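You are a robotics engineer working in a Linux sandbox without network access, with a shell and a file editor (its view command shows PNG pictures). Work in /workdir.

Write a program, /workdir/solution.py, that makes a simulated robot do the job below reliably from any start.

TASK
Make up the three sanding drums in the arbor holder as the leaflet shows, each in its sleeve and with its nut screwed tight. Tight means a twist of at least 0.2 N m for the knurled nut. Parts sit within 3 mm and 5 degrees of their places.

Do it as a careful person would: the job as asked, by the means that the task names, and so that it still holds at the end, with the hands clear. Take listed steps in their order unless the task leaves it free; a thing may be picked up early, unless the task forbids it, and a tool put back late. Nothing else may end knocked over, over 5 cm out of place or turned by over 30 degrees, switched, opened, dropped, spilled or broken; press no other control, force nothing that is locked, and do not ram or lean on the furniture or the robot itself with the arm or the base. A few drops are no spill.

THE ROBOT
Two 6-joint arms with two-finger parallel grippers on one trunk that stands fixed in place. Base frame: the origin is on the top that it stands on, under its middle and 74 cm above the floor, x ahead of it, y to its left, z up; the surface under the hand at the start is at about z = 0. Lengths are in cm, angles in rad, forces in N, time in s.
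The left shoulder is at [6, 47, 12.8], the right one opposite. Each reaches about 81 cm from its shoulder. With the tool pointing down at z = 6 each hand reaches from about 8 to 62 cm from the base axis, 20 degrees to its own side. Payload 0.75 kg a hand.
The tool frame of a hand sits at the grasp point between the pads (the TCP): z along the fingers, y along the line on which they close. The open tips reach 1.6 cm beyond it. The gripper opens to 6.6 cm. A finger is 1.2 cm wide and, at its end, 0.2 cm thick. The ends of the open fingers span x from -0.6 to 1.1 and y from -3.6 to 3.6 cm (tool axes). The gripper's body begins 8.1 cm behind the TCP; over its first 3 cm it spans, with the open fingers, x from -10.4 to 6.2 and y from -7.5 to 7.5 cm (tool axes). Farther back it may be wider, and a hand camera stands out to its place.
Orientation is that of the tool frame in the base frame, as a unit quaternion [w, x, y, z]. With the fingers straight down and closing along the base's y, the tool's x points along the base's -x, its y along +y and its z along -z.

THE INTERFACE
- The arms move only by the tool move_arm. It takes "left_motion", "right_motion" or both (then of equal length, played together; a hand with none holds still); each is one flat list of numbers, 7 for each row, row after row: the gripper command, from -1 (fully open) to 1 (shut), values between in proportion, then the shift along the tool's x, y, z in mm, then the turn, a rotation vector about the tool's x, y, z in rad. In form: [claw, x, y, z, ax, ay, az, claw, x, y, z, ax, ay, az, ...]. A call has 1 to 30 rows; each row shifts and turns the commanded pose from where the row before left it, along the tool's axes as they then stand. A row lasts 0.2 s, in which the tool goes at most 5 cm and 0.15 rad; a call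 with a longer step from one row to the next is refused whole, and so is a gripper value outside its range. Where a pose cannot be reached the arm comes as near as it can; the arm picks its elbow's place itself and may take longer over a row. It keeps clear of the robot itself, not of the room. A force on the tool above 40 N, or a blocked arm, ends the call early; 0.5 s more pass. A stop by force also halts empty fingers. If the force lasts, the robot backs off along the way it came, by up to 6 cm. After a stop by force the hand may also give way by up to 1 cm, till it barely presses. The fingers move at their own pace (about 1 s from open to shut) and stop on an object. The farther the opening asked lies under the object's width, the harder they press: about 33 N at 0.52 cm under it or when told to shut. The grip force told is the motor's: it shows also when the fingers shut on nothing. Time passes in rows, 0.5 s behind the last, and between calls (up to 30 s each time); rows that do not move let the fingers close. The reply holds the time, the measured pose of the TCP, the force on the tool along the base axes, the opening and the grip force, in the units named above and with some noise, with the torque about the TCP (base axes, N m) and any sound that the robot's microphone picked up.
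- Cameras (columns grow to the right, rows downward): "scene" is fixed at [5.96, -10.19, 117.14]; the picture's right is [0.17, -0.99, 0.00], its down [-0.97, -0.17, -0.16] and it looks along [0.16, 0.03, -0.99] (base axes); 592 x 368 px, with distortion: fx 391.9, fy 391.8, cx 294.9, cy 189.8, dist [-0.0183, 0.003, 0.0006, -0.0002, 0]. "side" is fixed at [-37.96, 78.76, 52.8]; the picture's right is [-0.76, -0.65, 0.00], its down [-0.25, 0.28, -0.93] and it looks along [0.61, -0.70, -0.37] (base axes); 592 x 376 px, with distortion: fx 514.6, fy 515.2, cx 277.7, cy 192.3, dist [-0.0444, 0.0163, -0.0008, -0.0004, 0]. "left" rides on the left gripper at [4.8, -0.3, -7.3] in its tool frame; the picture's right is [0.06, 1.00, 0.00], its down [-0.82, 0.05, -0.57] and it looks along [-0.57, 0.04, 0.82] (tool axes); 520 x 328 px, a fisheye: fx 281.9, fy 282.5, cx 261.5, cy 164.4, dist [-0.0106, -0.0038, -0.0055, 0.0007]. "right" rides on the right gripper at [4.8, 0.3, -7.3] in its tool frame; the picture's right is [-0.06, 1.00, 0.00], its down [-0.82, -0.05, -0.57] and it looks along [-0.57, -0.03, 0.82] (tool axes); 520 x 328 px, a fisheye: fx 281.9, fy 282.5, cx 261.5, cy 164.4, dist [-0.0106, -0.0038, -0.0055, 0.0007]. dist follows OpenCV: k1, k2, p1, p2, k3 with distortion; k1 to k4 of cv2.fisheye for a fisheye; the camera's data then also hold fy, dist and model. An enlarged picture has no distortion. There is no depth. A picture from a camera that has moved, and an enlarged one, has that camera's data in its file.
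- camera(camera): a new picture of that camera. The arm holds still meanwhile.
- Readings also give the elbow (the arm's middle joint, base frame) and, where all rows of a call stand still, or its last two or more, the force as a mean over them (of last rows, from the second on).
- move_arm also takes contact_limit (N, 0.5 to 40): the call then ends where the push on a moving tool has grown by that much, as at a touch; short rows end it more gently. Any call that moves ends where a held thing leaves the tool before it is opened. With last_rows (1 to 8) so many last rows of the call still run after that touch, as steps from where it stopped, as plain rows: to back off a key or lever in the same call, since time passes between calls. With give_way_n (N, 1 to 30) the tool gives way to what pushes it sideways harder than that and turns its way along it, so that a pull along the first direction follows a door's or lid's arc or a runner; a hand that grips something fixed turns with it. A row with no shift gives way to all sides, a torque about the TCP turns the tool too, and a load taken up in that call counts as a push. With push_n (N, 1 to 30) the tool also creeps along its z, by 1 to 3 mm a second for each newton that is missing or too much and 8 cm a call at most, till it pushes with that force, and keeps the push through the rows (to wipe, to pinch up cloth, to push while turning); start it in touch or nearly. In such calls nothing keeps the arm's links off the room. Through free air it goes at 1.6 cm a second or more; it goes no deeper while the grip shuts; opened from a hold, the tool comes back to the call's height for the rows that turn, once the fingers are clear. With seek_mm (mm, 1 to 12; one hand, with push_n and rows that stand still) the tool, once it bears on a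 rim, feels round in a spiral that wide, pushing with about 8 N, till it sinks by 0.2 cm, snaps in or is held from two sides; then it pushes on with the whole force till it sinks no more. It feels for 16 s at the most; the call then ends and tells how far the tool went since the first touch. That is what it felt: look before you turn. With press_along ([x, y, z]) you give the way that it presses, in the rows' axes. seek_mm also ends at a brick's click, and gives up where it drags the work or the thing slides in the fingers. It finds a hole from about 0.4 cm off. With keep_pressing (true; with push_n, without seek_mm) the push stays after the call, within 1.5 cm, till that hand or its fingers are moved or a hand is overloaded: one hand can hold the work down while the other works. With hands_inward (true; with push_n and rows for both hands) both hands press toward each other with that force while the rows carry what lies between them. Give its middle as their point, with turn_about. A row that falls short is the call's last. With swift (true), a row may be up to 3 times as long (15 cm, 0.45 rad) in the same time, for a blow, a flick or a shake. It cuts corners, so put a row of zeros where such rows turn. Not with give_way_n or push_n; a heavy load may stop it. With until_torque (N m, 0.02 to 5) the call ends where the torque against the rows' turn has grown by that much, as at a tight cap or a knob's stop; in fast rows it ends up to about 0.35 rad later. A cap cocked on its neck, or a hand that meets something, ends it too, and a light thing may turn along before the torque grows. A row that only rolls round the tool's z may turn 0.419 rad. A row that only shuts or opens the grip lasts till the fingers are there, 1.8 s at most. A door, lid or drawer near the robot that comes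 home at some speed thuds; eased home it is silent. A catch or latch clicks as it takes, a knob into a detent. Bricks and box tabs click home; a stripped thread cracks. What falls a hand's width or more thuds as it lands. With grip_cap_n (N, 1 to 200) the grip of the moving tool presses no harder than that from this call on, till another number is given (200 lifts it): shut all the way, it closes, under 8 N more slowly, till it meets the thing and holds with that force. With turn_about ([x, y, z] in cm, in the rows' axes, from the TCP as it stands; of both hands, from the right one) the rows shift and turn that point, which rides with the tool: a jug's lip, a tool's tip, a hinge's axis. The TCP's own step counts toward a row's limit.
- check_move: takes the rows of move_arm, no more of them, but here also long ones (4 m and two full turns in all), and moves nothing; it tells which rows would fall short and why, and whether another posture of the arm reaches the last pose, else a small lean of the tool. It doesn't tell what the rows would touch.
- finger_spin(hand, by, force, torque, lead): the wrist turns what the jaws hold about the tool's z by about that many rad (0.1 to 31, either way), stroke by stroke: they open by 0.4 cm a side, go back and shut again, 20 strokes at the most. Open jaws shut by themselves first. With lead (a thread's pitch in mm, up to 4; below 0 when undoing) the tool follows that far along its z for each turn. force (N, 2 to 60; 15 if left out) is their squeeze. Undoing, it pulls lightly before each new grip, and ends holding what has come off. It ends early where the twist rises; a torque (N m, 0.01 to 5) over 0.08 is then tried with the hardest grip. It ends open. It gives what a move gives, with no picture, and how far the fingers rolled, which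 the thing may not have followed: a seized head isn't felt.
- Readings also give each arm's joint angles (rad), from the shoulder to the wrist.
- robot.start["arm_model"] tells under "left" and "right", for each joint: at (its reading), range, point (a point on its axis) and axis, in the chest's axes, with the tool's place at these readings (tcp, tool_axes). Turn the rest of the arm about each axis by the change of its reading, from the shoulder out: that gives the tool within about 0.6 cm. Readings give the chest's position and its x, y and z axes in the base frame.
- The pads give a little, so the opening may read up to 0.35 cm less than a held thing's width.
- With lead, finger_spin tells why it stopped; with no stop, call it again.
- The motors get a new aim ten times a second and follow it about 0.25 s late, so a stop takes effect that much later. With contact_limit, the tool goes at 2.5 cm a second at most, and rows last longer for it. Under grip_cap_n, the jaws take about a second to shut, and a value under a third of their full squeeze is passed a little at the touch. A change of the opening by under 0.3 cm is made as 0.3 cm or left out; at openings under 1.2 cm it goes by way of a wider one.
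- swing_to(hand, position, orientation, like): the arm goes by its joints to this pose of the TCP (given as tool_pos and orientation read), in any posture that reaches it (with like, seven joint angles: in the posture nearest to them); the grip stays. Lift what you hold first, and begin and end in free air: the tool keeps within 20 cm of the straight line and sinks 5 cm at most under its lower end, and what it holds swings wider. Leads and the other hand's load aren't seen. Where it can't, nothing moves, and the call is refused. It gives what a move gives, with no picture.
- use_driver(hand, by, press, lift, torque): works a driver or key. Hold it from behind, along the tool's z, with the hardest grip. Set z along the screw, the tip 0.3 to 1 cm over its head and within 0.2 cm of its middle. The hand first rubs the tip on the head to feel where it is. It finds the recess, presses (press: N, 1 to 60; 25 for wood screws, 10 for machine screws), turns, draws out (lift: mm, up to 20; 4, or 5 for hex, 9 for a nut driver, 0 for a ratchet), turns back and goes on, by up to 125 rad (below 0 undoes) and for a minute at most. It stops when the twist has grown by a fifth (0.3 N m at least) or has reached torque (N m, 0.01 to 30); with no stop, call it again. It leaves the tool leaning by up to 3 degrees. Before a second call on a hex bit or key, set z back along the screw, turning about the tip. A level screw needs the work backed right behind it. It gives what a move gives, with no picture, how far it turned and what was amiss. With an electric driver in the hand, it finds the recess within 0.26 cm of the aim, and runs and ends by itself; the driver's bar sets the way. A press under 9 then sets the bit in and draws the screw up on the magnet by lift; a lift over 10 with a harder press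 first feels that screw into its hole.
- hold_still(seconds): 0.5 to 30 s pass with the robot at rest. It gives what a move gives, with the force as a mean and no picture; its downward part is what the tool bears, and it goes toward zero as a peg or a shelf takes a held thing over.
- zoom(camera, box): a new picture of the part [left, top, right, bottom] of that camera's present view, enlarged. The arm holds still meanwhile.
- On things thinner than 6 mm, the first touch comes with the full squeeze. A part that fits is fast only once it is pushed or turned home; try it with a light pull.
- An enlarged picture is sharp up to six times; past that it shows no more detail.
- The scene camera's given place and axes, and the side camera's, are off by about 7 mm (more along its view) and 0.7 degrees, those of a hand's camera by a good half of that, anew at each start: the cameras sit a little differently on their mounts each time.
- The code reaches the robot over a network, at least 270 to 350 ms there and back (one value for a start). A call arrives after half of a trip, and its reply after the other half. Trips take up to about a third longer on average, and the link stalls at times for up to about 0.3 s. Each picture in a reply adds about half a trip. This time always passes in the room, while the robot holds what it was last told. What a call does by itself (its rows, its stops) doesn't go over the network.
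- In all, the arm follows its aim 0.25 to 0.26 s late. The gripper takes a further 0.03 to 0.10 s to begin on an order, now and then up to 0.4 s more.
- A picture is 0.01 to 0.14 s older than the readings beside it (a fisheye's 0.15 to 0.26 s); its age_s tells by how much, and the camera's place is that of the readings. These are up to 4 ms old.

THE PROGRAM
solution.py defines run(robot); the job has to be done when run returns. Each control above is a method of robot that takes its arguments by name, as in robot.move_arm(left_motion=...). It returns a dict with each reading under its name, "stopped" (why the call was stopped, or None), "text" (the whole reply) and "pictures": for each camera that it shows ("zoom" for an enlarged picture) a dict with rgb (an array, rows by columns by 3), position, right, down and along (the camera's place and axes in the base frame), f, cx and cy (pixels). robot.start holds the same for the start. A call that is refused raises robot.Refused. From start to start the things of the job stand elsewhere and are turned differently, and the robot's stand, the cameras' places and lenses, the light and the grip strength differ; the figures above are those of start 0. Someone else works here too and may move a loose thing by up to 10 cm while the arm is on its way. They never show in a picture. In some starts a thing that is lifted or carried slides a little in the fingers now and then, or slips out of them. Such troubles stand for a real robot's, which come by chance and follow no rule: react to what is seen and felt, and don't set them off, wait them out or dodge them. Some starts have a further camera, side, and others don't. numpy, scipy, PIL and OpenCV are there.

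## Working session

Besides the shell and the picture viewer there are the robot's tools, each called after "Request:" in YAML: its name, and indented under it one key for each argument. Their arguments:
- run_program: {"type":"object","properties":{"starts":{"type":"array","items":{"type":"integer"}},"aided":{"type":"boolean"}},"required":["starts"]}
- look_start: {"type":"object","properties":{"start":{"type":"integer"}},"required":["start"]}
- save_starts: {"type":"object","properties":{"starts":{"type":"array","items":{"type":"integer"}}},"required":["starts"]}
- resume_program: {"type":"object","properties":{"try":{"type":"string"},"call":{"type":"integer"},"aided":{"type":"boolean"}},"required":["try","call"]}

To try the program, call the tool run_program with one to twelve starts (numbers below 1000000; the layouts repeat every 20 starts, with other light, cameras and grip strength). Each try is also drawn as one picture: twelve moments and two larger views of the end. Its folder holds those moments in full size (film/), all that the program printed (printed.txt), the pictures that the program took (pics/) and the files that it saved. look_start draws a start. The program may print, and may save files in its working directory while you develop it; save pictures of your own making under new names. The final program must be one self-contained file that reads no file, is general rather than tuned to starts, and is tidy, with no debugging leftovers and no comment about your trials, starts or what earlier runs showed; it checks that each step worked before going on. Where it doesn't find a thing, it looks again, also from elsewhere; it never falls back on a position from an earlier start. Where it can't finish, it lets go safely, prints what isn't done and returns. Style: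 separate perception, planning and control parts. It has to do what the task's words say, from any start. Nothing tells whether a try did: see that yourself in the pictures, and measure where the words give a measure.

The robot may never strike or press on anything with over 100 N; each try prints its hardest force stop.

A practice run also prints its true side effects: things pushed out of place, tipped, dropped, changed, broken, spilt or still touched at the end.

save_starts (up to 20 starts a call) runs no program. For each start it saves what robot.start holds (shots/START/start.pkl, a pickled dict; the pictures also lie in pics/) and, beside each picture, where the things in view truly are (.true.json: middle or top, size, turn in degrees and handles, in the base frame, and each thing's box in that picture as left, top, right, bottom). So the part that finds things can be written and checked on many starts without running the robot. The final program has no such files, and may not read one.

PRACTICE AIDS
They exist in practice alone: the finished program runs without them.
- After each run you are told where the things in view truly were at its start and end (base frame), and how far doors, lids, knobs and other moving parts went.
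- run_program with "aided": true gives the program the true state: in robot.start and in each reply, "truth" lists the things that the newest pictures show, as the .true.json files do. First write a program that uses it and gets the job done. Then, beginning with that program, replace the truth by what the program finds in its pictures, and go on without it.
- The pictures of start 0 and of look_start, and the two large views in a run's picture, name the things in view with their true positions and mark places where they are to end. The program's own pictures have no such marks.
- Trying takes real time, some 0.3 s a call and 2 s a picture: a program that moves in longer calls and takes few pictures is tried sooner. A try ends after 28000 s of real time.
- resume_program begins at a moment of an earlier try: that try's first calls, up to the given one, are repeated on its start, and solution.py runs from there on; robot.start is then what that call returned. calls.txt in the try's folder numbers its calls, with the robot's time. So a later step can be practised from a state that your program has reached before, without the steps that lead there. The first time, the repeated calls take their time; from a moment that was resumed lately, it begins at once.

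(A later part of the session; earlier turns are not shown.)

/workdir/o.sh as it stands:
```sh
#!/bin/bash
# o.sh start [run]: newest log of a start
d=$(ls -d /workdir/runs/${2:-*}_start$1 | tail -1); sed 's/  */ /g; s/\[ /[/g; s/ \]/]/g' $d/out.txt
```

```bash
cd /workdir; ./o.sh 3 | grep " X \|Error\|TROUB" | cut -c1-220
```

```text
[498 798s] X free q6 -7 T 0.060 F [1.9 1.9 3.8] gap 2.470 arbor -91 rel 141 drum 225 [0.04 -0.04 1.91] 
[507 809s] X held q6 -155 T 0.030 F [0.3 1.4 9.1] gap 2.450 arbor -90 rel 142 drum 226 [0.17 -0.01 1.89] 
[508 811s] X pushed down [0. 0. -0.8] q6 -155 T 0.000 F [-1.5 -3.1 16.2] gap 2.470 arbor -90 rel 144 drum 226 [-0.02 0.03 1.62] 
[520 823s] X twist 3 3 15 6 15 15 15 20 20 23 19 14
[520 823s] X arbor -90 -90 -92 -93 -94 -98 -102 -105 -108 -111 -115 -119
[520 823s] X after q6 -87 T 0.220 F [-0.1 -0.1 13.6] gap 2.480 arbor -119 rel 116 drum 225 [0.16 0.11 1.59] 
[530 835s] X held q6 -156 T -0.030 F [-0.1 0.3 9.8] gap 2.450 arbor -93 rel 116 drum 225 [0.13 0.02 1.95] 
[531 837s] X pushed down [0. 0. -1.5] q6 -156 T 0.000 F [-2.1 -5.4 26.3] gap 2.450 arbor -91 rel 116 drum 225 [-0.11 0.04 1.6] 
[543 850s] X twist 25 34 28 21 4 17 28 -4 11 19 27 3
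[543 850s] X arbor -92 -95 -96 -97 -97 -97 -99 -100 -99 -99 -100 -99
[543 850s] X after q6 -88 T 0.030 F [3.9 -9.2 29.] gap 1.770 arbor -99 rel 116 drum 225 [-1.33 0.18 1.58] 
[554 863s] X held q6 -154 T -0.040 F [0.7 0.4 10.8] gap 2.450 arbor -90 rel 116 drum 225 [0.04 0.09 1.98] 
[555 864s] X pushed y [0. 0.6 0.] q6 -155 T 0.000 F [-0.1 6. 1.8] gap 2.450 arbor -90 rel 116 drum 225 [0.08 0. 1.98] 
[567 877s] X twist 8 10 14 21 24 21 15 6 1 -1 4 13
[567 877s] X arbor -94 -100 -105 -108 -112 -116 -120 -126 -133 -142 -148 -153
[567 877s] X after q6 -87 T 0.160 F [1.1 5.3 0.] gap 2.450 arbor -153 rel 113 drum 224 [0.01 -0.11 2.02] 
[577 889s] X held q6 -154 T 0.000 F [0.4 1.1 10.7] gap 2.450 arbor -150 rel 112 drum 224 [0.07 0.07 1.91] 
[578 890s] X pushed y [0. 1.2 0.] q6 -156 T -0.050 F [-0.6 7.4 0.9] gap 2.450 arbor -149 rel 113 drum 224 [0.19 -0.12 1.94] 
[590 903s] X twist 6 23 22 26 34 22 21 24 16 12 4 1
[590 903s] X arbor -154 -157 -161 -164 -168 -171 -174 -176 -178 -180 179 176
[590 903s] X after q6 -87 T 0.060 F [0.1 12. -0.1] gap 2.450 arbor 176 rel 111 drum 223 [0.18 0.06 1.99] 
[600 915s] X held q6 -154 T 0.040 F [0. 0.7 9.9] gap 2.450 arbor 152 rel 111 drum 223 [0.08 0.18 1.92] 
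[601 916s] X pushed x [0.6 0. 0.] q6 -154 T -0.090 F [-4.4 -7.1 6.6] gap 2.450 arbor 152 rel 111 drum 223 [-0.1 0.23 1.92] 
[613 929s] X twist 15 17 19 19 15 15 5 15 20 13 17 31
[613 929s] X arbor 148 145 141 138 136 135 137 137 136 145 143 138
[613 929s] X after q6 -87 T 0.350 F [-0.8 -8.3 4.] gap 2.180 arbor 138 rel 111 drum 223 [-0.63 0.29 1.88] 
[623 941s] X held q6 -155 T -0.040 F [0.8 -0.1 8.] gap 2.480 arbor 142 rel 111 drum 224 [0.33 0.05 1.88] 
[624 942s] X pushed x [-0.6 0. 0.] q6 -155 T 0.090 F [6.3 6.3 -0.1] gap 2.480 arbor 142 rel 111 drum 224 [0.5 -0.01 1.91] 
[632 951s] TROUBLE the right wrist was stopped
[647 975s] X free q6 -6 T 0.080 F [-0.7 -0.6 3.9] gap 2.450 arbor 42 rel 110 drum 222 [0.01 -0.03 1.75] 
[656 987s] X held q6 -155 T 0.030 F [-0.1 0.8 7.3] gap 2.450 arbor 37 rel 110 drum 223 [0.34 0.04 1.88] 
[657 988s] X pushed down [0. 0. -0.8] q6 -155 T 0.000 F [-2.3 -2. 14.9] gap 2.450 arbor 36 rel 110 drum 223 [0.23 0.08 1.81] 
[669 1000s] X twist 7 10 7 21 17 18 12 10 7 0 3 3
[669 1000s] X arbor 31 26 21 17 13 8 4 -1 -6 -11 -17 -23
[669 1000s] X after q6 -86 T 0.100 F [0.6 1.1 6.9] gap 2.480 arbor -23 rel 110 drum 223 [0.32 0.03 1.56] 
[679 1012s] X held q6 -156 T -0.060 F [-0.4 0.5 10.7] gap 2.450 arbor -22 rel 109 drum 222 [0.22 0.03 2.06] 
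[680 1014s] X pushed down [0. 0. -1.5] q6 -156 T -0.060 F [-3.4 -4.6 25.6] gap 2.450 arbor -23 rel 110 drum 223 [0.01 0.05 1.59] 
[692 1026s] X twist 10 19 19 26 19 21 8 8 17 9 -3 9
[692 1026s] X arbor -27 -32 -36 -40 -42 -43 -43 -43 -43 -43 -43 -43
[692 1026s] X after q6 -88 T 0.180 F [1.8 -8.2 24.8] gap 2.210 arbor -43 rel 110 drum 223 [-0.81 0.12 1.6] 
[701 1037s] X held q6 -155 T 0.010 F [-0.1 -1.7 10.9] gap 2.500 arbor -37 rel 109 drum 223 [0.09 0.04 2.07] 
[702 1038s] X pushed y [0. 0.6 0.] q6 -156 T -0.040 F [0.6 5.7 1.] gap 2.480 arbor -36 rel 109 drum 222 [0.1 -0.01 2.07] 
[714 1051s] X twist 20 14 20 23 28 32 25 20 13 6 4 5
[714 1051s] X arbor -40 -41 -41 -44 -48 -52 -56 -60 -65 -72 -82 -89
[714 1051s] X after q6 -88 T 0.050 F [0.6 5.1 0.1] gap 2.450 arbor -89 rel 109 drum 223 [0.08 -0.1 2.13] 
[724 1063s] X held q6 -154 T 0.040 F [1.4 1.2 9.1] gap 2.470 arbor -89 rel 109 drum 222 [0.14 0.06 1.95] 
[725 1064s] X pushed y [0. 1.2 0.] q6 -156 T -0.060 F [-0.4 7. -0.9] gap 2.450 arbor -87 rel 109 drum 222 [0.34 -0.12 1.97] 
[737 1077s] X twist 0 16 20 24 22 29 24 18 18 30 38 38
[737 1077s] X arbor -91 -95 -98 -102 -105 -107 -108 -107 -104 -105 -107 -109
[737 1077s] X after q6 -89 T 0.480 F [-2.1 14. -3.4] gap 2.470 arbor -109 rel 108 drum 222 [0.75 -0.05 2.06] 
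[747 1089s] X held q6 -153 T 0.000 F [-0.8 -0.2 5.5] gap 2.470 arbor -89 rel 107 drum 221 [0.09 0.17 2.03] 
[748 1090s] X pushed x [0.6 0. 0.] q6 -153 T -0.120 F [-6. -6.1 3.7] gap 2.450 arbor -89 rel 108 drum 222 [-0.13 0.27 2.05] 
[760 1103s] X twist 11 15 23 21 20 20 8 18 14 5 17 31
[760 1103s] X arbor -91 -94 -98 -101 -104 -105 -103 -102 -103 -92 -97 -102
[760 1103s] X after q6 -86 T 0.330 F [-0.3 -8.7 4.] gap 2.140 arbor -102 rel 108 drum 222 [-0.53 0.31 1.97] 
[770 1115s] X held q6 -154 T -0.070 F [-0.2 -0.6 5.4] gap 2.500 arbor -96 rel 107 drum 221 [0.27 0.01 2.02] 
[771 1116s] X pushed x [-0.6 0. 0.] q6 -154 T 0.050 F [4.5 6.8 -0.4] gap 2.480 arbor -96 rel 108 drum 222 [0.46 -0. 2.04] 
[780 1126s] TROUBLE the right wrist was stopped
[795 1150s] X free q6 -7 T 0.010 F [-0.2 2.8 3.3] gap 2.450 arbor 165 rel 107 drum 221 [-0.05 -0.05 1.64] 
[805 1163s] X held q6 -155 T 0.010 F [0.5 0.2 7.5] gap 2.450 arbor 158 rel 107 drum 221 [0.06 0.07 2.17] 
[806 1164s] X pushed down [0. 0. -0.8] q6 -155 T -0.040 F [-1.1 -3.5 14.4] gap 2.450 arbor 158 rel 107 drum 221 [-0.06 0.12 2.05] 
[818 1177s] X twist 3 12 10 16 23 22 15 -1 -5 1 10 4
[818 1177s] X arbor 154 148 143 138 134 130 124 117 108 103 97 91
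[818 1177s] X after q6 -86 T 0.080 F [-0.2 -2.3 6.1] gap 2.430 arbor 91 rel 107 drum 221 [-0.07 0.08 1.57] 
[827 1188s] X held q6 -155 T -0.050 F [0. 0.2 9.1] gap 2.450 arbor 95 rel 107 drum 221 [0.23 0.02 1.94] 
[828 1189s] X pushed down [0. 0. -1.5] q6 -155 T -0.120 F [-3.3 -6. 26.7] gap 2.450 arbor 96 rel 107 drum 221 [0.06 0.08 1.59] 
[840 1202s] X twist 13 22 27 24 27 29 25 0 22 27 15 3
[840 1202s] X arbor 92 87 85 81 76 75 74 74 75 74 74 75
[840 1202s] X after q6 -86 T 0.080 F [1.8 -7.1 23.9] gap 2.300 arbor 75 rel 106 drum 220 [-0.65 0.11 1.6] 
[851 1215s] X held q6 -155 T 0.010 F [-0.1 -0.6 10.] gap 2.500 arbor 82 rel 107 drum 221 [0.18 0.09 1.95] 
[852 1216s] X pushed y [0. 0.6 0.] q6 -156 T -0.020 F [-0.2 5.3 0.9] gap 2.500 arbor 83 rel 107 drum 221 [0.17 0.01 1.95] 
[864 1229s] X twist 19 20 13 23 32 27 26 23 9 5 0 3
[864 1229s] X arbor 78 76 76 77 73 69 66 61 56 48 40 33
[864 1229s] X after q6 -87 T 0.040 F [0.6 5. 0.] gap 2.450 arbor 33 rel 106 drum 221 [0.15 -0.1 1.99] 
[874 1241s] X held q6 -155 T -0.020 F [0.6 -0.7 9.6] gap 2.470 arbor 32 rel 107 drum 221 [0.13 0.01 1.99] 
[875 1242s] X pushed y [0. 1.2 0.] q6 -157 T -0.060 F [-0.9 8. -1.6] gap 2.470 arbor 34 rel 106 drum 221 [0.26 -0.14 2.02] 
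[887 1255s] X twist 1 9 18 27 23 31 28 25 10 21 30 26
[887 1255s] X arbor 30 27 24 21 17 14 12 11 13 16 14 12
[887 1255s] X after q6 -89 T 0.330 F [0.4 13.6 -6.1] gap 2.480 arbor 12 rel 105 drum 220 [0.24 -0.05 2.11] 
[897 1267s] X held q6 -154 T 0.020 F [1.1 0.2 7.1] gap 2.480 arbor 30 rel 106 drum 220 [0.11 0.14 1.97] 
[898 1268s] X pushed x [0.6 0. 0.] q6 -154 T -0.100 F [-3.9 -6. 4.] gap 2.480 arbor 31 rel 105 drum 220 [-0.08 0.24 1.97] 
[910 1281s] X twist 6 14 17 21 24 20 21 3 18 2 19 26
[910 1281s] X arbor 30 27 24 19 16 13 11 13 16 31 26 21
[910 1281s] X after q6 -87 T 0.290 F [-0.3 -7.8 4.5] gap 2.120 arbor 21 rel 105 drum 220 [-0.55 0.27 1.9] 
[920 1293s] X held q6 -154 T 0.030 F [1. 0.6 8.6] gap 2.500 arbor 24 rel 105 drum 220 [0.33 0.04 1.91] 
[921 1294s] X pushed x [-0.6 0. 0.] q6 -154 T 0.110 F [4.6 7.2 0.1] gap 2.500 arbor 24 rel 105 drum 220 [0.53 -0. 1.94] 
[930 1304s] TROUBLE the right wrist was stopped
[945 1328s] X free q6 -6 T 0.050 F [1.1 1.2 3.1] gap 2.450 arbor -73 rel 105 drum 219 [-0.04 -0.04 1.76] 
[956 1342s] X held q6 -155 T 0.030 F [0.9 2.1 6.5] gap 2.450 arbor -81 rel 105 drum 220 [0.26 0.08 1.96] 
[957 1343s] X pushed down [0. 0. -0.8] q6 -155 T -0.050 F [-1.8 -3.7 15.7] gap 2.470 arbor -81 rel 105 drum 220 [0.15 0.12 1.86] 
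[969 1355s] X twist 1 12 10 19 17 17 20 17 7 1 3 5
[969 1355s] X arbor -84 -89 -95 -100 -104 -108 -113 -119 -125 -132 -138 -144
[969 1355s] X after q6 -87 T 0.090 F [-0.1 -0.4 8.1] gap 2.450 arbor -144 rel 105 drum 220 [0.26 0.06 1.56] 
[979 1367s] X held q6 -156 T -0.010 F [-0.7 0.5 8.4] gap 2.470 arbor -144 rel 104 drum 219 [0.23 0.06 2.01] 
[980 1369s] X pushed down [0. 0. -1.5] q6 -156 T -0.110 F [-3.5 -5.2 22.8] gap 2.470 arbor -144 rel 105 drum 220 [-0. 0.07 1.58] 
[992 1381s] X twist 10 17 17 24 27 25 23 19 10 18 16 -3
[992 1381s] X arbor -146 -151 -154 -159 -163 -166 -167 -168 -167 -167 -167 -166
[992 1381s] X after q6 -88 T 0.030 F [1. -5.7 21.5] gap 2.280 arbor -166 rel 105 drum 220 [-0.7 0.08 1.56] 
[1002 1393s] X held q6 -154 T 0.050 F [-0.5 -0.4 10.2] gap 2.480 arbor -158 rel 105 drum 220 [0.26 0.03 2.] 
[1003 1395s] X pushed y [0. 0.6 0.] q6 -155 T 0.000 F [1. 6. -0.5] gap 2.480 arbor -157 rel 105 drum 219 [0.29 -0.02 2.01] 
[1015 1407s] X twist 15 19 10 14 17 25 31 28 18 9 0 -4
[1015 1407s] X arbor -162 -165 -165 -163 -165 -169 -173 -176 179 173 165 154
[1015 1407s] X after q6 -87 T 0.010 F [0.4 6.7 -0.2] gap 2.450 arbor 154 rel 105 drum 220 [0.3 -0.12 2.09] 
[1025 1419s] X held q6 -154 T -0.070 F [-0.2 1.1 10.2] gap 2.480 arbor 152 rel 105 drum 219 [0.07 0.07 1.92] 
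[1026 1421s] X pushed y [0. 1.2 0.] q6 -156 T -0.050 F [-1. 7.8 -0.7] gap 2.480 arbor 154 rel 104 drum 219 [0.3 -0.1 1.93] 
[1038 1433s] X twist 2 13 24 27 28 27 35 34 25 14 24 35
[1038 1433s] X arbor 149 148 145 141 137 133 131 129 128 129 132 129
[1038 1433s] X after q6 -89 T 0.410 F [0.9 13.4 -0.7] gap 2.450 arbor 129 rel 103 drum 219 [0.25 -0.01 2.03] 
[1048 1445s] X held q6 -153 T 0.070 F [1.2 1.1 8.9] gap 2.480 arbor 150 rel 104 drum 219 [0.03 0.1 1.93] 
[1049 1446s] X pushed x [0.6 0. 0.] q6 -154 T -0.030 F [-5.5 -6.5 3.5] gap 2.480 arbor 150 rel 104 drum 219 [-0.2 0.18 1.94] 
[1061 1459s] X twist -3 5 8 11 13 10 1 11 9 7 17 30
[1061 1459s] X arbor 150 148 144 141 138 136 139 139 140 148 143 139
[1061 1459s] X after q6 -87 T 0.390 F [0.2 -7.7 5.7] gap 2.070 arbor 139 rel 104 drum 219 [-0.74 0.33 1.95] 
[1071 1471s] X held q6 -154 T 0.060 F [0.4 0.6 6.] gap 2.480 arbor 143 rel 104 drum 219 [0.27 0.05 1.96] 
[1072 1472s] X pushed x [-0.6 0. 0.] q6 -154 T 0.170 F [6.9 7.6 0.5] gap 2.480 arbor 143 rel 104 drum 219 [0.47 0.03 2.01] 
[1081 1482s] TROUBLE the right wrist was stopped
[1096 1506s] X free q6 -6 T 0.040 F [1.1 1.8 3.3] gap 2.450 arbor 48 rel 104 drum 219 [-0.02 -0.02 1.69] 
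[1107 1519s] X held q6 -155 T 0.040 F [1.5 0.5 7.8] gap 2.450 arbor 39 rel 103 drum 219 [0.23 0.06 2.1] 
[1108 1520s] X pushed down [0. 0. -0.8] q6 -155 T -0.070 F [-1.5 -3. 14.1] gap 2.470 arbor 39 rel 104 drum 219 [0.13 0.1 2.01] 
[1120 1533s] X twist 7 9 7 13 15 17 13 9 0 -7 -2 -2
[1120 1533s] X arbor 36 31 25 21 17 12 8 3 -5 -13 -19 -25
[1120 1533s] X after q6 -87 T 0.050 F [-0.2 0.7 4.1] gap 2.450 arbor -25 rel 104 drum 219 [0.26 0.05 1.61] 
[1130 1545s] X held q6 -156 T -0.010 F [-1.6 0. 10.] gap 2.470 arbor -23 rel 103 drum 219 [0.19 0.01 2.03] 
[1131 1546s] X pushed down [0. 0. -1.5] q6 -156 T -0.080 F [-2.8 -5.3 24.1] gap 2.470 arbor -23 rel 104 drum 219 [-0.04 0.06 1.58] 
[1143 1559s] X twist 10 12 22 25 27 25 28 11 15 26 15 6
[1143 1559s] X arbor -23 -27 -32 -36 -40 -44 -45 -45 -45 -46 -46 -44
[1143 1559s] X after q6 -87 T 0.090 F [0.9 -6.9 23.4] gap 2.180 arbor -44 rel 103 drum 219 [-0.84 0.09 1.56] 
[1153 1571s] X held q6 -155 T 0.010 F [-0.1 -0.1 10.3] gap 2.480 arbor -37 rel 103 drum 219 [0.23 0.07 2.06] 
[1154 1572s] X pushed y [0. 0.6 0.] q6 -156 T -0.030 F [0.9 5.7 1.2] gap 2.480 arbor -37 rel 104 drum 219 [0.26 0.01 2.07] 
[1166 1585s] X twist 12 21 19 3 21 32 26 24 19 7 2 3
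[1166 1585s] X arbor -42 -45 -46 -45 -44 -48 -52 -56 -61 -67 -76 -84
[1166 1585s] X after q6 -87 T 0.060 F [1. 7. -1.] gap 2.450 arbor -84 rel 103 drum 218 [0.33 -0.07 2.11] 
[1177 1598s] X held q6 -154 T 0.020 F [1.3 0.1 10.1] gap 2.480 arbor -87 rel 103 drum 219 [0.1 0.13 1.92] 
[1178 1599s] X pushed y [0. 1.2 0.] q6 -156 T -0.020 F [0.3 8.2 -0.6] gap 2.480 arbor -86 rel 103 drum 219 [0.28 -0.12 1.93] 
[1190 1612s] X twist 6 10 19 15 24 32 33 32 25 5 29 30
[1190 1612s] X arbor -91 -92 -95 -98 -102 -106 -108 -110 -110 -108 -106 -109
[1190 1612s] X after q6 -89 T 0.350 F [-0.6 11.6 -3.6] gap 2.470 arbor -109 rel 102 drum 218 [0.26 -0.01 2.04] 
[1200 1624s] X held q6 -153 T 0.010 F [-0.8 0.6 6.3] gap 2.500 arbor -91 rel 103 drum 219 [0.15 0.1 1.98] 
[1201 1625s] X pushed x [0.6 0. 0.] q6 -154 T -0.070 F [-5.1 -6. 3.3] gap 2.480 arbor -90 rel 102 drum 218 [-0.03 0.22 1.97] 
[1213 1638s] X twist 4 3 10 14 14 15 15 0 16 3 16 28
[1213 1638s] X arbor -91 -91 -95 -98 -102 -105 -107 -105 -103 -90 -96 -100
[1213 1638s] X after q6 -86 T 0.340 F [-1.2 -8.6 1.9] gap 2.070 arbor -100 rel 101 drum 217 [-0.62 0.22 1.93] 
[1223 1650s] X held q6 -154 T -0.050 F [0.1 -0.3 6.6] gap 2.480 arbor -97 rel 101 drum 218 [0.25 0.02 1.87] 
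[1224 1651s] X pushed x [-0.6 0. 0.] q6 -154 T 0.130 F [5.8 6.4 -0.2] gap 2.480 arbor -97 rel 101 drum 218 [0.43 0.02 1.9] 
[1234 1662s] TROUBLE the right wrist was stopped
[1249 1685s] X free q6 -7 T 0.280 F [-5.4 -11.5 9.5] gap 2.110 arbor -174 rel 101 drum 218 [-0.9 -0.02 1.57] 
[1259 1698s] X held q6 -154 T -0.060 F [-0.1 1. 5.5] gap 2.480 arbor -147 rel 100 drum 217 [0.12 0.02 2.] 
[1260 1699s] X pushed down [0. 0. -0.8] q6 -154 T -0.060 F [-0.8 -0.8 14.9] gap 2.480 arbor -147 rel 100 drum 218 [-0.05 0.08 1.95] 
[1272 1712s] X twist -1 -6 6 7 13 17 17 10 10 0 -2 1
[1272 1712s] X arbor -149 -149 -153 -158 -162 -166 -171 -175 179 172 166 160
[1272 1712s] X after q6 -86 T 0.090 F [0. -0.8 6.6] gap 2.450 arbor 160 rel 100 drum 217 [0.19 0.06 1.57] 
[1282 1724s] X held q6 -156 T -0.040 F [-0.9 0.4 9.7] gap 2.480 arbor 158 rel 100 drum 217 [0.24 0.06 2.] 
[1283 1725s] X pushed down [0. 0. -1.5] q6 -156 T -0.130 F [-3.6 -4.7 23.] gap 2.480 arbor 158 rel 100 drum 217 [0.04 0.09 1.56] 
[1295 1738s] X twist 6 10 13 18 20 23 27 24 14 13 28 20
[1295 1738s] X arbor 158 156 150 146 141 137 135 133 132 132 132 132
[1295 1738s] X after q6 -87 T 0.260 F [0.6 -5.6 19.4] gap 2.350 arbor 132 rel 98 drum 217 [-0.7 0.11 1.55] 
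[1305 1750s] X held q6 -154 T 0.110 F [-0.2 -1. 10.1] gap 2.470 arbor 141 rel 99 drum 218 [0.28 0.04 1.94] 
[1306 1752s] X pushed y [0. 0.6 0.] q6 -155 T 0.010 F [-0.1 5. 1.8] gap 2.450 arbor 141 rel 99 drum 218 [0.31 -0. 1.95] 
[1318 1764s] X twist 17 16 20 16 13 -3 -5 0 -4 -1 21 19
[1318 1764s] X arbor 137 132 128 125 121 115 109 103 97 91 85 82
[1318 1764s] X after q6 -88 T 0.260 F [0.7 8.6 -0.2] gap 2.480 arbor 82 rel 97 drum 217 [0.24 -0.13 2.01] 
< truncated lines 163-190 >
...470 1944s] X arbor -102 -106 -111 -115 -119 -125 -131 -140 -147 -153 -158 -162
[1470 1944s] X after q6 -88 T 0.350 F [0.8 9.6 -3.1] gap 2.450 arbor -162 rel 94 drum 216 [0.19 -0.12 2.1] 
[1480 1956s] X held q6 -155 T -0.040 F [-0.3 -0.3 11.4] gap 2.450 arbor -157 rel 94 drum 216 [0.24 0.07 1.95] 
[1481 1958s] X pushed y [0. 1.2 0.] q6 -156 T 0.080 F [-0.8 8.6 -1.4] gap 2.450 arbor -156 rel 94 drum 216 [0.39 -0.07 1.97] 
[1493 1970s] X twist 20 25 30 28 18 17 21 39 42 27 39 27
[1493 1970s] X arbor -160 -164 -167 -169 -170 -169 -166 -168 -170 -173 -176 -179
[1493 1970s] X after q6 -89 T 0.340 F [-2.7 17.6 -5.3] gap 2.470 arbor -179 rel 93 drum 216 [0.87 0.02 2.06] 
[1506 1986s] TROUBLE the right arm was stopped
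[1521 2012s] X free q6 -7 T 0.180 F [0.4 0.9 2.8] gap 2.520 arbor 72 rel 94 drum 216 [0.01 -0.05 1.84] 
[1531 2024s] X held q6 -155 T 0.060 F [0.8 1.8 7.4] gap 2.450 arbor 85 rel 94 drum 216 [0.27 0.02 1.94] 
[1532 2025s] X pushed down [0. 0. -0.8] q6 -155 T 0.080 F [-1. -2.2 15.5] gap 2.450 arbor 84 rel 94 drum 216 [0.14 0.1 1.87] 
[1544 2038s] X twist 17 19 17 14 15 10 6 18 19 8 6 -2
[1544 2038s] X arbor 81 76 73 70 68 67 67 68 65 60 54 48
[1544 2038s] X after q6 -87 T 0.030 F [2.3 1.9 7.1] gap 2.450 arbor 48 rel 93 drum 216 [0.03 0.09 1.61] 
[1557 2053s] X held q6 -155 T -0.110 F [0.1 -1.3 10.9] gap 2.500 arbor 38 rel 93 drum 216 [0.11 0.07 1.89] 
[1558 2054s] X pushed down [0. 0. -1.5] q6 -155 T 0.000 F [-2.6 -7.5 27.6] gap 2.500 arbor 38 rel 92 drum 216 [-0.04 0.09 1.59] 
[1570 2067s] X twist 7 2 17 18 23 24 10 15 24 24 26 12
[1570 2067s] X arbor 38 37 36 32 29 27 24 24 24 22 21 21
[1570 2067s] X after q6 -87 T 0.150 F [-0.1 -10.9 29.3] gap 2.120 arbor 21 rel 92 drum 216 [-0.96 0.14 1.6] 
[1580 2079s] X held q6 -155 T 0.000 F [1.5 0.4 9.] gap 2.450 arbor 23 rel 92 drum 216 [0.26 0.08 2.11] 
[1581 2080s] X pushed y [0. 0.6 0.] q6 -156 T 0.010 F [1.3 5.8 0.] gap 2.450 arbor 24 rel 92 drum 215 [0.28 0.01 2.12] 
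[1593 2093s] X twist 16 22 23 22 22 9 3 3 3 10 20 32
[1593 2093s] X arbor 19 15 10 6 2 -3 -9 -18 -25 -31 -37 -41
[1593 2093s] X after q6 -88 T 0.340 F [1.9 8.7 1.] gap 2.450 arbor -41 rel 93 drum 216 [0.2 -0.13 2.17] 
[1603 2105s] X held q6 -154 T 0.060 F [0.3 -0.5 9.6] gap 2.450 arbor -35 rel 92 drum 215 [0.12 0.09 1.96] 
[1604 2107s] X pushed y [0. 1.2 0.] q6 -156 T 0.010 F [0.2 8.5 -0.8] gap 2.450 arbor -35 rel 93 drum 216 [0.27 -0.11 2.] 
[1616 2119s] X twist 22 24 25 28 30 16 18 26 37 38 32 33
[1616 2119s] X arbor -40 -43 -47 -48 -50 -49 -46 -47 -50 -53 -55 -59
[1616 2119s] X after q6 -88 T 0.390 F [-1.5 17.2 -7.2] gap 2.480 arbor -59 rel 91 drum 215 [0.84 0.08 2.03] 
[1626 2131s] X held q6 -154 T 0.020 F [0.5 1.1 7.7] gap 2.470 arbor -92 rel 91 drum 215 [0.18 0.21 1.96] 
[1627 2133s] X pushed x [0.6 0. 0.] q6 -154 T -0.060 F [-5. -5.3 4.] gap 2.450 arbor -93 rel 91 drum 216 [-0.04 0.29 1.98] 
[1639 2146s] X twist 18 20 17 18 3 7 16 3 0 19 19 30
[1639 2146s] X arbor -98 -102 -103 -104 -104 -102 -103 -95 -97 -102 -107 -112
[1639 2146s] X after q6 -87 T 0.370 F [0. -8.5 5.4] gap 2.140 arbor -112 rel 91 drum 215 [-0.63 0.18 1.91] 
[1650 2158s] X held q6 -154 T 0.030 F [1.8 0.1 7.5] gap 2.450 arbor -95 rel 91 drum 216 [0.24 0.06 1.96] 
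[1651 2160s] X pushed x [-0.6 0. 0.] q6 -154 T 0.070 F [5.4 6.5 -0.6] gap 2.450 arbor -95 rel 91 drum 215 [0.49 0.05 2.] 
[1660 2170s] TROUBLE the right wrist was stopped
[1675 2194s] X free q6 -7 T 0.230 F [1.9 2. 2.3] gap 2.470 arbor -172 rel 90 drum 215 [-0.27 -0.04 1.67] 
[1685 2206s] X held q6 -155 T 0.050 F [0.9 0.8 6.6] gap 2.450 arbor -154 rel 91 drum 215 [0.22 0.04 1.82] 
[1686 2207s] X pushed down [0. 0. -0.8] q6 -155 T 0.070 F [-0.3 -2.1 13.7] gap 2.450 arbor -154 rel 91 drum 215 [0.02 0.1 1.73] 
[1698 2220s] X twist 14 14 19 20 13 6 2 2 9 8 11 13
[1698 2220s] X arbor -158 -163 -167 -172 -177 178 171 164 158 152 147 141
[1698 2220s] X after q6 -86 T 0.180 F [-0.7 -2.2 12.] gap 2.450 arbor 141 rel 90 drum 215 [0.27 0.05 1.6] 
[1708 2232s] X held q6 -156 T 0.100 F [-0.1 1. 11.] gap 2.450 arbor 149 rel 90 drum 215 [-0.02 0.02 2.09] 
[1709 2233s] X pushed down [0. 0. -1.5] q6 -156 T 0.060 F [-1.6 -4.2 23.1] gap 2.450 arbor 147 rel 90 drum 216 [-0.23 0.11 1.58] 
[1721 2246s] TROUBLE the right wrist was stopped
[1736 2269s] X free q6 -7 T 0.280 F [3.7 2.2 1.1] gap 2.450 arbor 63 rel 89 drum 215 [0.03 -0.03 1.7] 
[1746 2282s] X held q6 -155 T 0.050 F [0.5 0.8 5.3] gap 2.450 arbor 87 rel 90 drum 215 [0.22 0.01 1.92] 
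[1747 2283s] X pushed down [0. 0. -0.8] q6 -155 T 0.010 F [0. -1.6 15.8] gap 2.450 arbor 87 rel 90 drum 215 [0.08 0.09 1.85] 
[1759 2295s] X twist 20 21 24 18 13 18 12 5 -5 -2 7 1
[1759 2295s] X arbor 84 79 74 70 68 64 61 56 50 45 39 33
[1759 2295s] X after q6 -86 T 0.050 F [0.4 0.3 6.4] gap 2.500 arbor 33 rel 89 drum 215 [0.13 0.05 1.56] 
[1769 2307s] X held q6 -155 T -0.010 F [-0.1 0.1 7.2] gap 2.480 arbor 35 rel 90 drum 215 [0.24 0.02 2.1] 
[1770 2308s] X pushed down [0. 0. -1.5] q6 -156 T -0.020 F [-0.7 -2.5 19.] gap 2.450 arbor 29 rel 89 drum 215 [0.01 0.14 1.62] 
[1782 2321s] X twist 22 28 32 24 24 27 12 27 30 24 11 20
[1782 2321s] X arbor 25 20 16 14 12 12 12 12 11 10 11 12
[1782 2321s] X after q6 -87 T 0.210 F [2.6 -5.8 17.7] gap 2.230 arbor 12 rel 88 drum 214 [-0.79 0.09 1.58] 
[1793 2334s] X held q6 -154 T -0.100 F [0. -0.8 9.8] gap 2.450 arbor 22 rel 89 drum 215 [0.08 0.07 2.01] 
[1794 2336s] X pushed y [0. 0.6 0.] q6 -155 T -0.010 F [0.3 6.3 -0.6] gap 2.450 arbor 24 rel 88 drum 215 [0.15 -0.02 1.99] 
[1806 2348s] X twist 13 18 18 24 20 13 6 -3 -2 6 8 18
[1806 2348s] X arbor 20 17 14 9 5 1 -5 -11 -21 -27 -33 -38
[1806 2348s] X after q6 -87 T 0.230 F [-0.8 6.4 -2.5] gap 2.450 arbor -38 rel 88 drum 215 [0.1 -0.1 2.08] 
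[1816 2360s] X held q6 -155 T 0.020 F [0.2 0.6 8.6] gap 2.450 arbor -33 rel 88 drum 215 [0.16 0.02 1.99] 
[1817 2362s] X pushed y [0. 1.2 0.] q6 -156 T -0.020 F [-1.7 7.9 -1.5] gap 2.450 arbor -32 rel 88 drum 215 [0.27 -0.12 2.03] 
[1829 2374s] X twist 18 25 26 31 29 28 3 31 39 39 40 39
[1829 2374s] X arbor -37 -40 -44 -46 -48 -48 -45 -44 -47 -50 -51 -53
[1829 2374s] X after q6 -89 T 0.440 F [-2.1 16.4 -6.9] gap 2.470 arbor -53 rel 88 drum 215 [0.85 -0.01 2.08] 
[1839 2386s] X held q6 -154 T 0.030 F [0.1 1.1 7.1] gap 2.450 arbor -31 rel 87 drum 214 [0.08 0.15 1.97] 
[1840 2387s] X pushed x [0.6 0. 0.] q6 -154 T -0.030 F [-5.9 -6.9 4.9] gap 2.450 arbor -32 rel 88 drum 215 [-0.13 0.23 1.98] 
[1852 2400s] X twist 15 18 15 11 13 9 13 13 5 14 20 29
[1852 2400s] X arbor -36 -39 -43 -44 -44 -41 -43 -45 -36 -38 -44 -49
[1852 2400s] X after q6 -87 T 0.340 F [-2.1 -9. 2.2] gap 2.140 arbor -49 rel 87 drum 214 [-0.64 0.2 1.89] 
[1861 2411s] X held q6 -154 T 0.050 F [1.2 1.8 5.6] gap 2.450 arbor -34 rel 88 drum 215 [0.29 -0.04 1.98] 
[1862 2412s] X pushed x [-0.6 0. 0.] q6 -154 T 0.080 F [4.5 6.3 0.7] gap 2.450 arbor -33 rel 87 drum 214 [0.55 -0.07 2.02] 
[1871 2422s] TROUBLE the right wrist was stopped
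[1886 2446s] X free q6 -7 T 0.190 F [1.5 3.2 4.] gap 2.450 arbor -116 rel 88 drum 215 [0.04 -0.04 1.77] 
[1895 2457s] X held q6 -155 T 0.020 F [0. 0.3 5.] gap 2.450 arbor -93 rel 87 drum 214 [0.25 -0.01 1.86] 
[1896 2458s] X pushed down [0. 0. -0.8] q6 -155 T -0.010 F [-0.6 -1.7 14.5] gap 2.450 arbor -93 rel 87 drum 214 [0.06 0.06 1.83] 
[1908 2471s] X twist 13 15 24 20 15 15 8 -2 0 2 5 10
[1908 2471s] X arbor -95 -101 -104 -109 -112 -116 -120 -126 -132 -139 -144 -150
[1908 2471s] X after q6 -87 T 0.150 F [0.4 0.5 9.] gap 2.480 arbor -150 rel 87 drum 215 [0.19 0.06 1.58] 
[1918 2483s] X held q6 -156 T 0.020 F [-0.9 -0.3 10.1] gap 2.470 arbor -146 rel 87 drum 215 [0.1 0.08 2.02] 
[1919 2484s] X pushed down [0. 0. -1.5] q6 -156 T 0.000 F [-2. -3.8 25.3] gap 2.450 arbor -149 rel 87 drum 215 [-0.14 0.11 1.61] 
[1931 2497s] X twist 28 28 25 23 22 16 22 10 3 18 20 -2
[1931 2497s] X arbor -152 -156 -158 -160 -160 -160 -160 -160 -160 -160 -160 -142
[1931 2497s] X after q6 -87 T 0.000 F [4.4 -10.5 26.8] gap 0.900 arbor -142 rel 87 drum 215 [-1.6 0.14 1.59] 
[1941 2509s] X held q6 -153 T 0.030 F [0.4 0.9 5.9] gap 2.450 arbor -152 rel 87 drum 215 [0.12 0.06 2.05] 
[1942 2511s] X pushed y [0. 0.6 0.] q6 -154 T 0.000 F [0.1 6.6 0.8] gap 2.450 arbor -151 rel 87 drum 214 [0.18 -0.03 2.06] 
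[1954 2523s] X twist 8 19 22 27 26 20 20 14 6 8 -3 -3
[1954 2523s] X arbor -156 -162 -165 -168 -171 -174 -177 -180 177 173 169 163
[1954 2523s] X after q6 -86 T 0.020 F [0.3 10.2 0.9] gap 2.470 arbor 163 rel 87 drum 215 [0.5 0.03 2.12] 
[1964 2535s] X held q6 -154 T -0.010 F [0.6 0.1 10.2] gap 2.450 arbor 148 rel 86 drum 214 [0.18 0.1 1.99] 
[1965 2537s] X pushed y [0. 1.2 0.] q6 -156 T 0.000 F [-1.3 6.5 0.1] gap 2.450 arbor 149 rel 86 drum 214 [0.32 -0.13 2.01] 
[1977 2549s] X twist 13 25 24 31 32 27 24 16 38 40 37 37
[1977 2549s] X arbor 144 140 136 133 131 130 130 133 132 130 127 125
[1977 2549s] X after q6 -89 T 0.440 F [-2.7 15.2 0.1] gap 2.480 arbor 125 rel 86 drum 214 [0.82 0.02 2.05] 
[1988 2562s] X held q6 -153 T 0.030 F [0.5 1.8 8.3] gap 2.450 arbor 149 rel 86 drum 214 [0.02 0.16 1.95] 
[1989 2564s] X pushed x [0.6 0. 0.] q6 -153 T -0.070 F [-4.9 -7. 5.1] gap 2.450 arbor 148 rel 87 drum 215 [-0.23 0.24 1.94] 
[2001 2576s] X twist 23 18 18 18 15 10 14 19 17 21 12 1
[2001 2576s] X arbor 145 141 137 135 134 134 136 134 131 127 124 117
[2001 2576s] X after q6 -85 T 0.040 F [-1.2 -5.4 2.4] gap 2.450 arbor 117 rel 87 drum 215 [-0.23 0.46 1.85] 
[2011 2588s] X held q6 -154 T 0.040 F [1. 1.3 3.5] gap 2.450 arbor 92 rel 87 drum 215 [0.21 0.04 1.95] 
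[2012 2589s] X pushed x [-0.6 0. 0.] q6 -154 T 0.080 F [3.8 7. 0.] gap 2.450 arbor 92 rel 86 drum 214 [0.53 0.03 1.98] 
[2022 2600s] TROUBLE the right wrist was stopped
[2037 2624s] X free q6 -7 T 0.210 F [1.9 0.7 2.] gap 2.450 arbor 6 rel 86 drum 214 [-0.06 -0.03 1.69] 
[2047 2636s] X held q6 -155 T 0.030 F [0.3 1. 5.9] gap 2.450 arbor 26 rel 87 drum 215 [0.11 0.09 2.09] 
[2048 2637s] X pushed down [0. 0. -0.8] q6 -155 T 0.000 F [-0.3 -2.3 14.8] gap 2.450 arbor 27 rel 87 drum 215 [-0.09 0.13 2.06] 
[2060 2650s] X twist 18 18 23 22 17 17 14 5 7 -3 -5 -3
[2060 2650s] X arbor 26 21 17 13 9 6 4 2 0 -2 -5 -11
[2060 2650s] X after q6 -87 T 0.000 F [0.4 -1.6 6.6] gap 2.430 arbor -11 rel 87 drum 215 [-0.04 0.05 1.57] 
[2069 2661s] X held q6 -155 T -0.030 F [0. 0.7 6.8] gap 2.480 arbor -22 rel 86 drum 214 [0.39 0.05 1.88] 
[2070 2662s] X pushed down [0. 0. -1.5] q6 -156 T 0.010 F [-2.3 -4.8 22.9] gap 2.450 arbor -27 rel 86 drum 214 [0.14 0.13 1.6] 
[2082 2675s] X twist 20 25 24 23 17 14 17 28 21 14 5 26
[2082 2675s] X arbor -32 -37 -40 -42 -42 -42 -42 -43 -44 -45 -45 -45
[2082 2675s] X after q6 -87 T 0.320 F [2.6 -3. 21.7] gap 2.300 arbor -45 rel 86 drum 214 [-0.67 0.07 1.55] 
[2092 2687s] X held q6 -155 T 0.050 F [-0.2 -0.9 8.3] gap 2.480 arbor -38 rel 85 drum 214 [0.27 0.03 2.] 
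[2093 2688s] X pushed y [0. 0.6 0.] q6 -156 T -0.020 F [0.9 6.4 0.6] gap 2.480 arbor -37 rel 85 drum 214 [0.27 -0. 2.] 
[2105 2701s] X twist 6 21 25 25 19 20 15 9 0 0 6 19
[2105 2701s] X arbor -39 -41 -45 -48 -53 -56 -61 -67 -75 -84 -90 -95
[2105 2701s] X after q6 -88 T 0.210 F [0.1 5.7 -1.6] gap 2.450 arbor -95 rel 85 drum 214 [0.14 -0.17 2.07] 
[2114 2712s] X held q6 -155 T 0.030 F [0.2 0. 3.8] gap 2.450 arbor -90 rel 86 drum 214 [0.1 -0.01 2.07] 
[2115 2713s] X pushed y [0. 1.2 0.] q6 -156 T -0.050 F [-0.9 8. -1.2] gap 2.450 arbor -89 rel 85 drum 214 [0.22 -0.2 2.09] 
[2127 2726s] X twist 19 24 27 32 34 26 25 13 34 35 26 24
[2127 2726s] X arbor -94 -98 -102 -106 -108 -110 -111 -108 -107 -110 -112 -114
[2127 2726s] X after q6 -89 T 0.260 F [0. 12.8 -5.4] gap 2.500 arbor -114 rel 85 drum 214 [0.24 0.05 2.13] 
[2137 2738s] X held q6 -153 T -0.050 F [-0.7 -0.7 5.5] gap 2.450 arbor -90 rel 85 drum 214 [0.12 0.03 1.98] 
[2138 2739s] X pushed x [0.6 0. 0.] q6 -154 T 0.010 F [-4.9 -5.7 4.2] gap 2.450 arbor -90 rel 85 drum 214 [-0.16 0.15 2.] 
[2150 2752s] X twist 21 19 16 23 15 9 19 13 3 9 28 34
[2150 2752s] X arbor -94 -98 -102 -104 -105 -106 -102 -104 -96 -97 -101 -106
[2150 2752s] X after q6 -87 T 0.380 F [0.2 -7.7 5.] gap 2.140 arbor -106 rel 85 drum 214 [-0.72 0.24 1.94] 
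[2160 2764s] X held q6 -154 T -0.080 F [0.7 -0.9 4.3] gap 2.450 arbor -94 rel 85 drum 214 [0.24 0.02 1.88] 
[2161 2766s] X pushed x [-0.6 0. 0.] q6 -154 T 0.100 F [3.8 6. 0.2] gap 2.450 arbor -93 rel 85 drum 214 [0.51 -0.02 1.96] 
[2170 2776s] TROUBLE the right wrist was stopped
[2186 2800s] X free q6 -7 T 0.030 F [0.8 1.5 2.1] gap 2.450 arbor 179 rel 85 drum 214 [-0.02 -0.05 1.78] 
[2196 2813s] X held q6 -155 T 0.020 F [1.2 2.2 5.] gap 2.450 arbor 151 rel 85 drum 214 [0.19 0. 2.03] 
[2197 2814s] X pushed down [0. 0. -0.8] q6 -155 T -0.010 F [-0.8 -1. 13.7] gap 2.450 arbor 151 rel 85 drum 214 [-0.01 0.08 1.98] 
[2209 2827s] X twist 20 19 17 21 21 17 12 -2 3 8 9 10
[2209 2827s] X arbor 147 142 137 133 129 125 121 113 104 97 92 86
[2209 2827s] X after q6 -87 T 0.120 F [1.1 2.3 8.] gap 2.450 arbor 86 rel 85 drum 214 [0.32 0.02 1.58] 
[2218 2838s] X held q6 -156 T 0.060 F [0.6 1.9 6.] gap 2.450 arbor 92 rel 85 drum 214 [0.23 0.01 1.91] 
[2219 2839s] X pushed down [0. 0. -1.5] q6 -156 T 0.000 F [-1.3 -2.8 21.] gap 2.450 arbor 92 rel 85 drum 214 [0. 0.09 1.63] 
[2231 2852s] X twist 19 21 21 21 18 16 7 21 17 12 1 13
[2231 2852s] X arbor 88 84 81 78 77 76 76 76 75 75 75 75
[2231 2852s] X after q6 -88 T 0.210 F [0.1 -5.1 19.7] gap 2.280 arbor 75 rel 85 drum 214 [-0.73 0.11 1.57] 
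[2241 2864s] X held q6 -154 T 0.030 F [0.5 0. 10.5] gap 2.480 arbor 82 rel 84 drum 214 [0.24 0.04 2.06] 
[2242 2865s] X pushed y [0. 0.6 0.] q6 -155 T -0.060 F [0.5 4.6 -0.5] gap 2.480 arbor 83 rel 84 drum 214 [0.26 -0.01 2.1] 
[2254 2878s] X twist 9 19 15 27 32 23 23 7 6 1 3 28
[2254 2878s] X arbor 81 80 76 72 68 64 60 55 48 37 30 25
[2254 2878s] X after q6 -87 T 0.300 F [0.1 7.6 -3.8] gap 2.450 arbor 25 rel 85 drum 214 [0.17 -0.17 2.18] 
[2264 2889s] X held q6 -154 T 0.020 F [0.8 0.1 8.7] gap 2.450 arbor 30 rel 84 drum 214 [0.18 0.03 1.89] 
[2265 2891s] X pushed y [0. 1.2 0.] q6 -156 T -0.060 F [-1. 8.5 -0.6] gap 2.450 arbor 31 rel 84 drum 214 [0.34 -0.17 1.91] 
[2277 2903s] X twist 16 21 31 27 30 26 19 24 37 40 43 50
[2277 2903s] X arbor 26 22 18 15 13 12 12 16 15 12 10 7
[2277 2903s] X after q6 -88 T 0.540 F [-0.7 17.2 -6.5] gap 2.480 arbor 7 rel 84 drum 214 [0.78 0.02 2.01] 
[2287 2915s] X held q6 -154 T 0.030 F [0.8 0.9 6.6] gap 2.450 arbor 30 rel 84 drum 214 [0.2 0.11 1.94] 
[2288 2917s] X pushed x [0.6 0. 0.] q6 -154 T -0.050 F [-5.6 -6. 3.1] gap 2.450 arbor 30 rel 84 drum 214 [-0.03 0.2 1.98] 
[2300 2929s] X twist 12 10 16 16 10 8 6 9 -6 1 9 22
[2300 2929s] X arbor 26 22 18 15 13 12 16 16 19 22 20 15
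[2300 2929s] X after q6 -87 T 0.310 F [-1.7 -8. 2.] gap 2.140 arbor 15 rel 84 drum 214 [-0.63 0.17 1.93] 
[2310 2942s] X held q6 -154 T -0.120 F [1.4 1.6 7.2] gap 2.450 arbor 26 rel 84 drum 214 [0.18 0.04 2.01] 
[2311 2943s] X pushed x [-0.6 0. 0.] q6 -154 T 0.060 F [3.9 5.9 -0.4] gap 2.450 arbor 27 rel 84 drum 214 [0.53 0. 2.06] 
[2321 2954s] TROUBLE the right wrist was stopped
```

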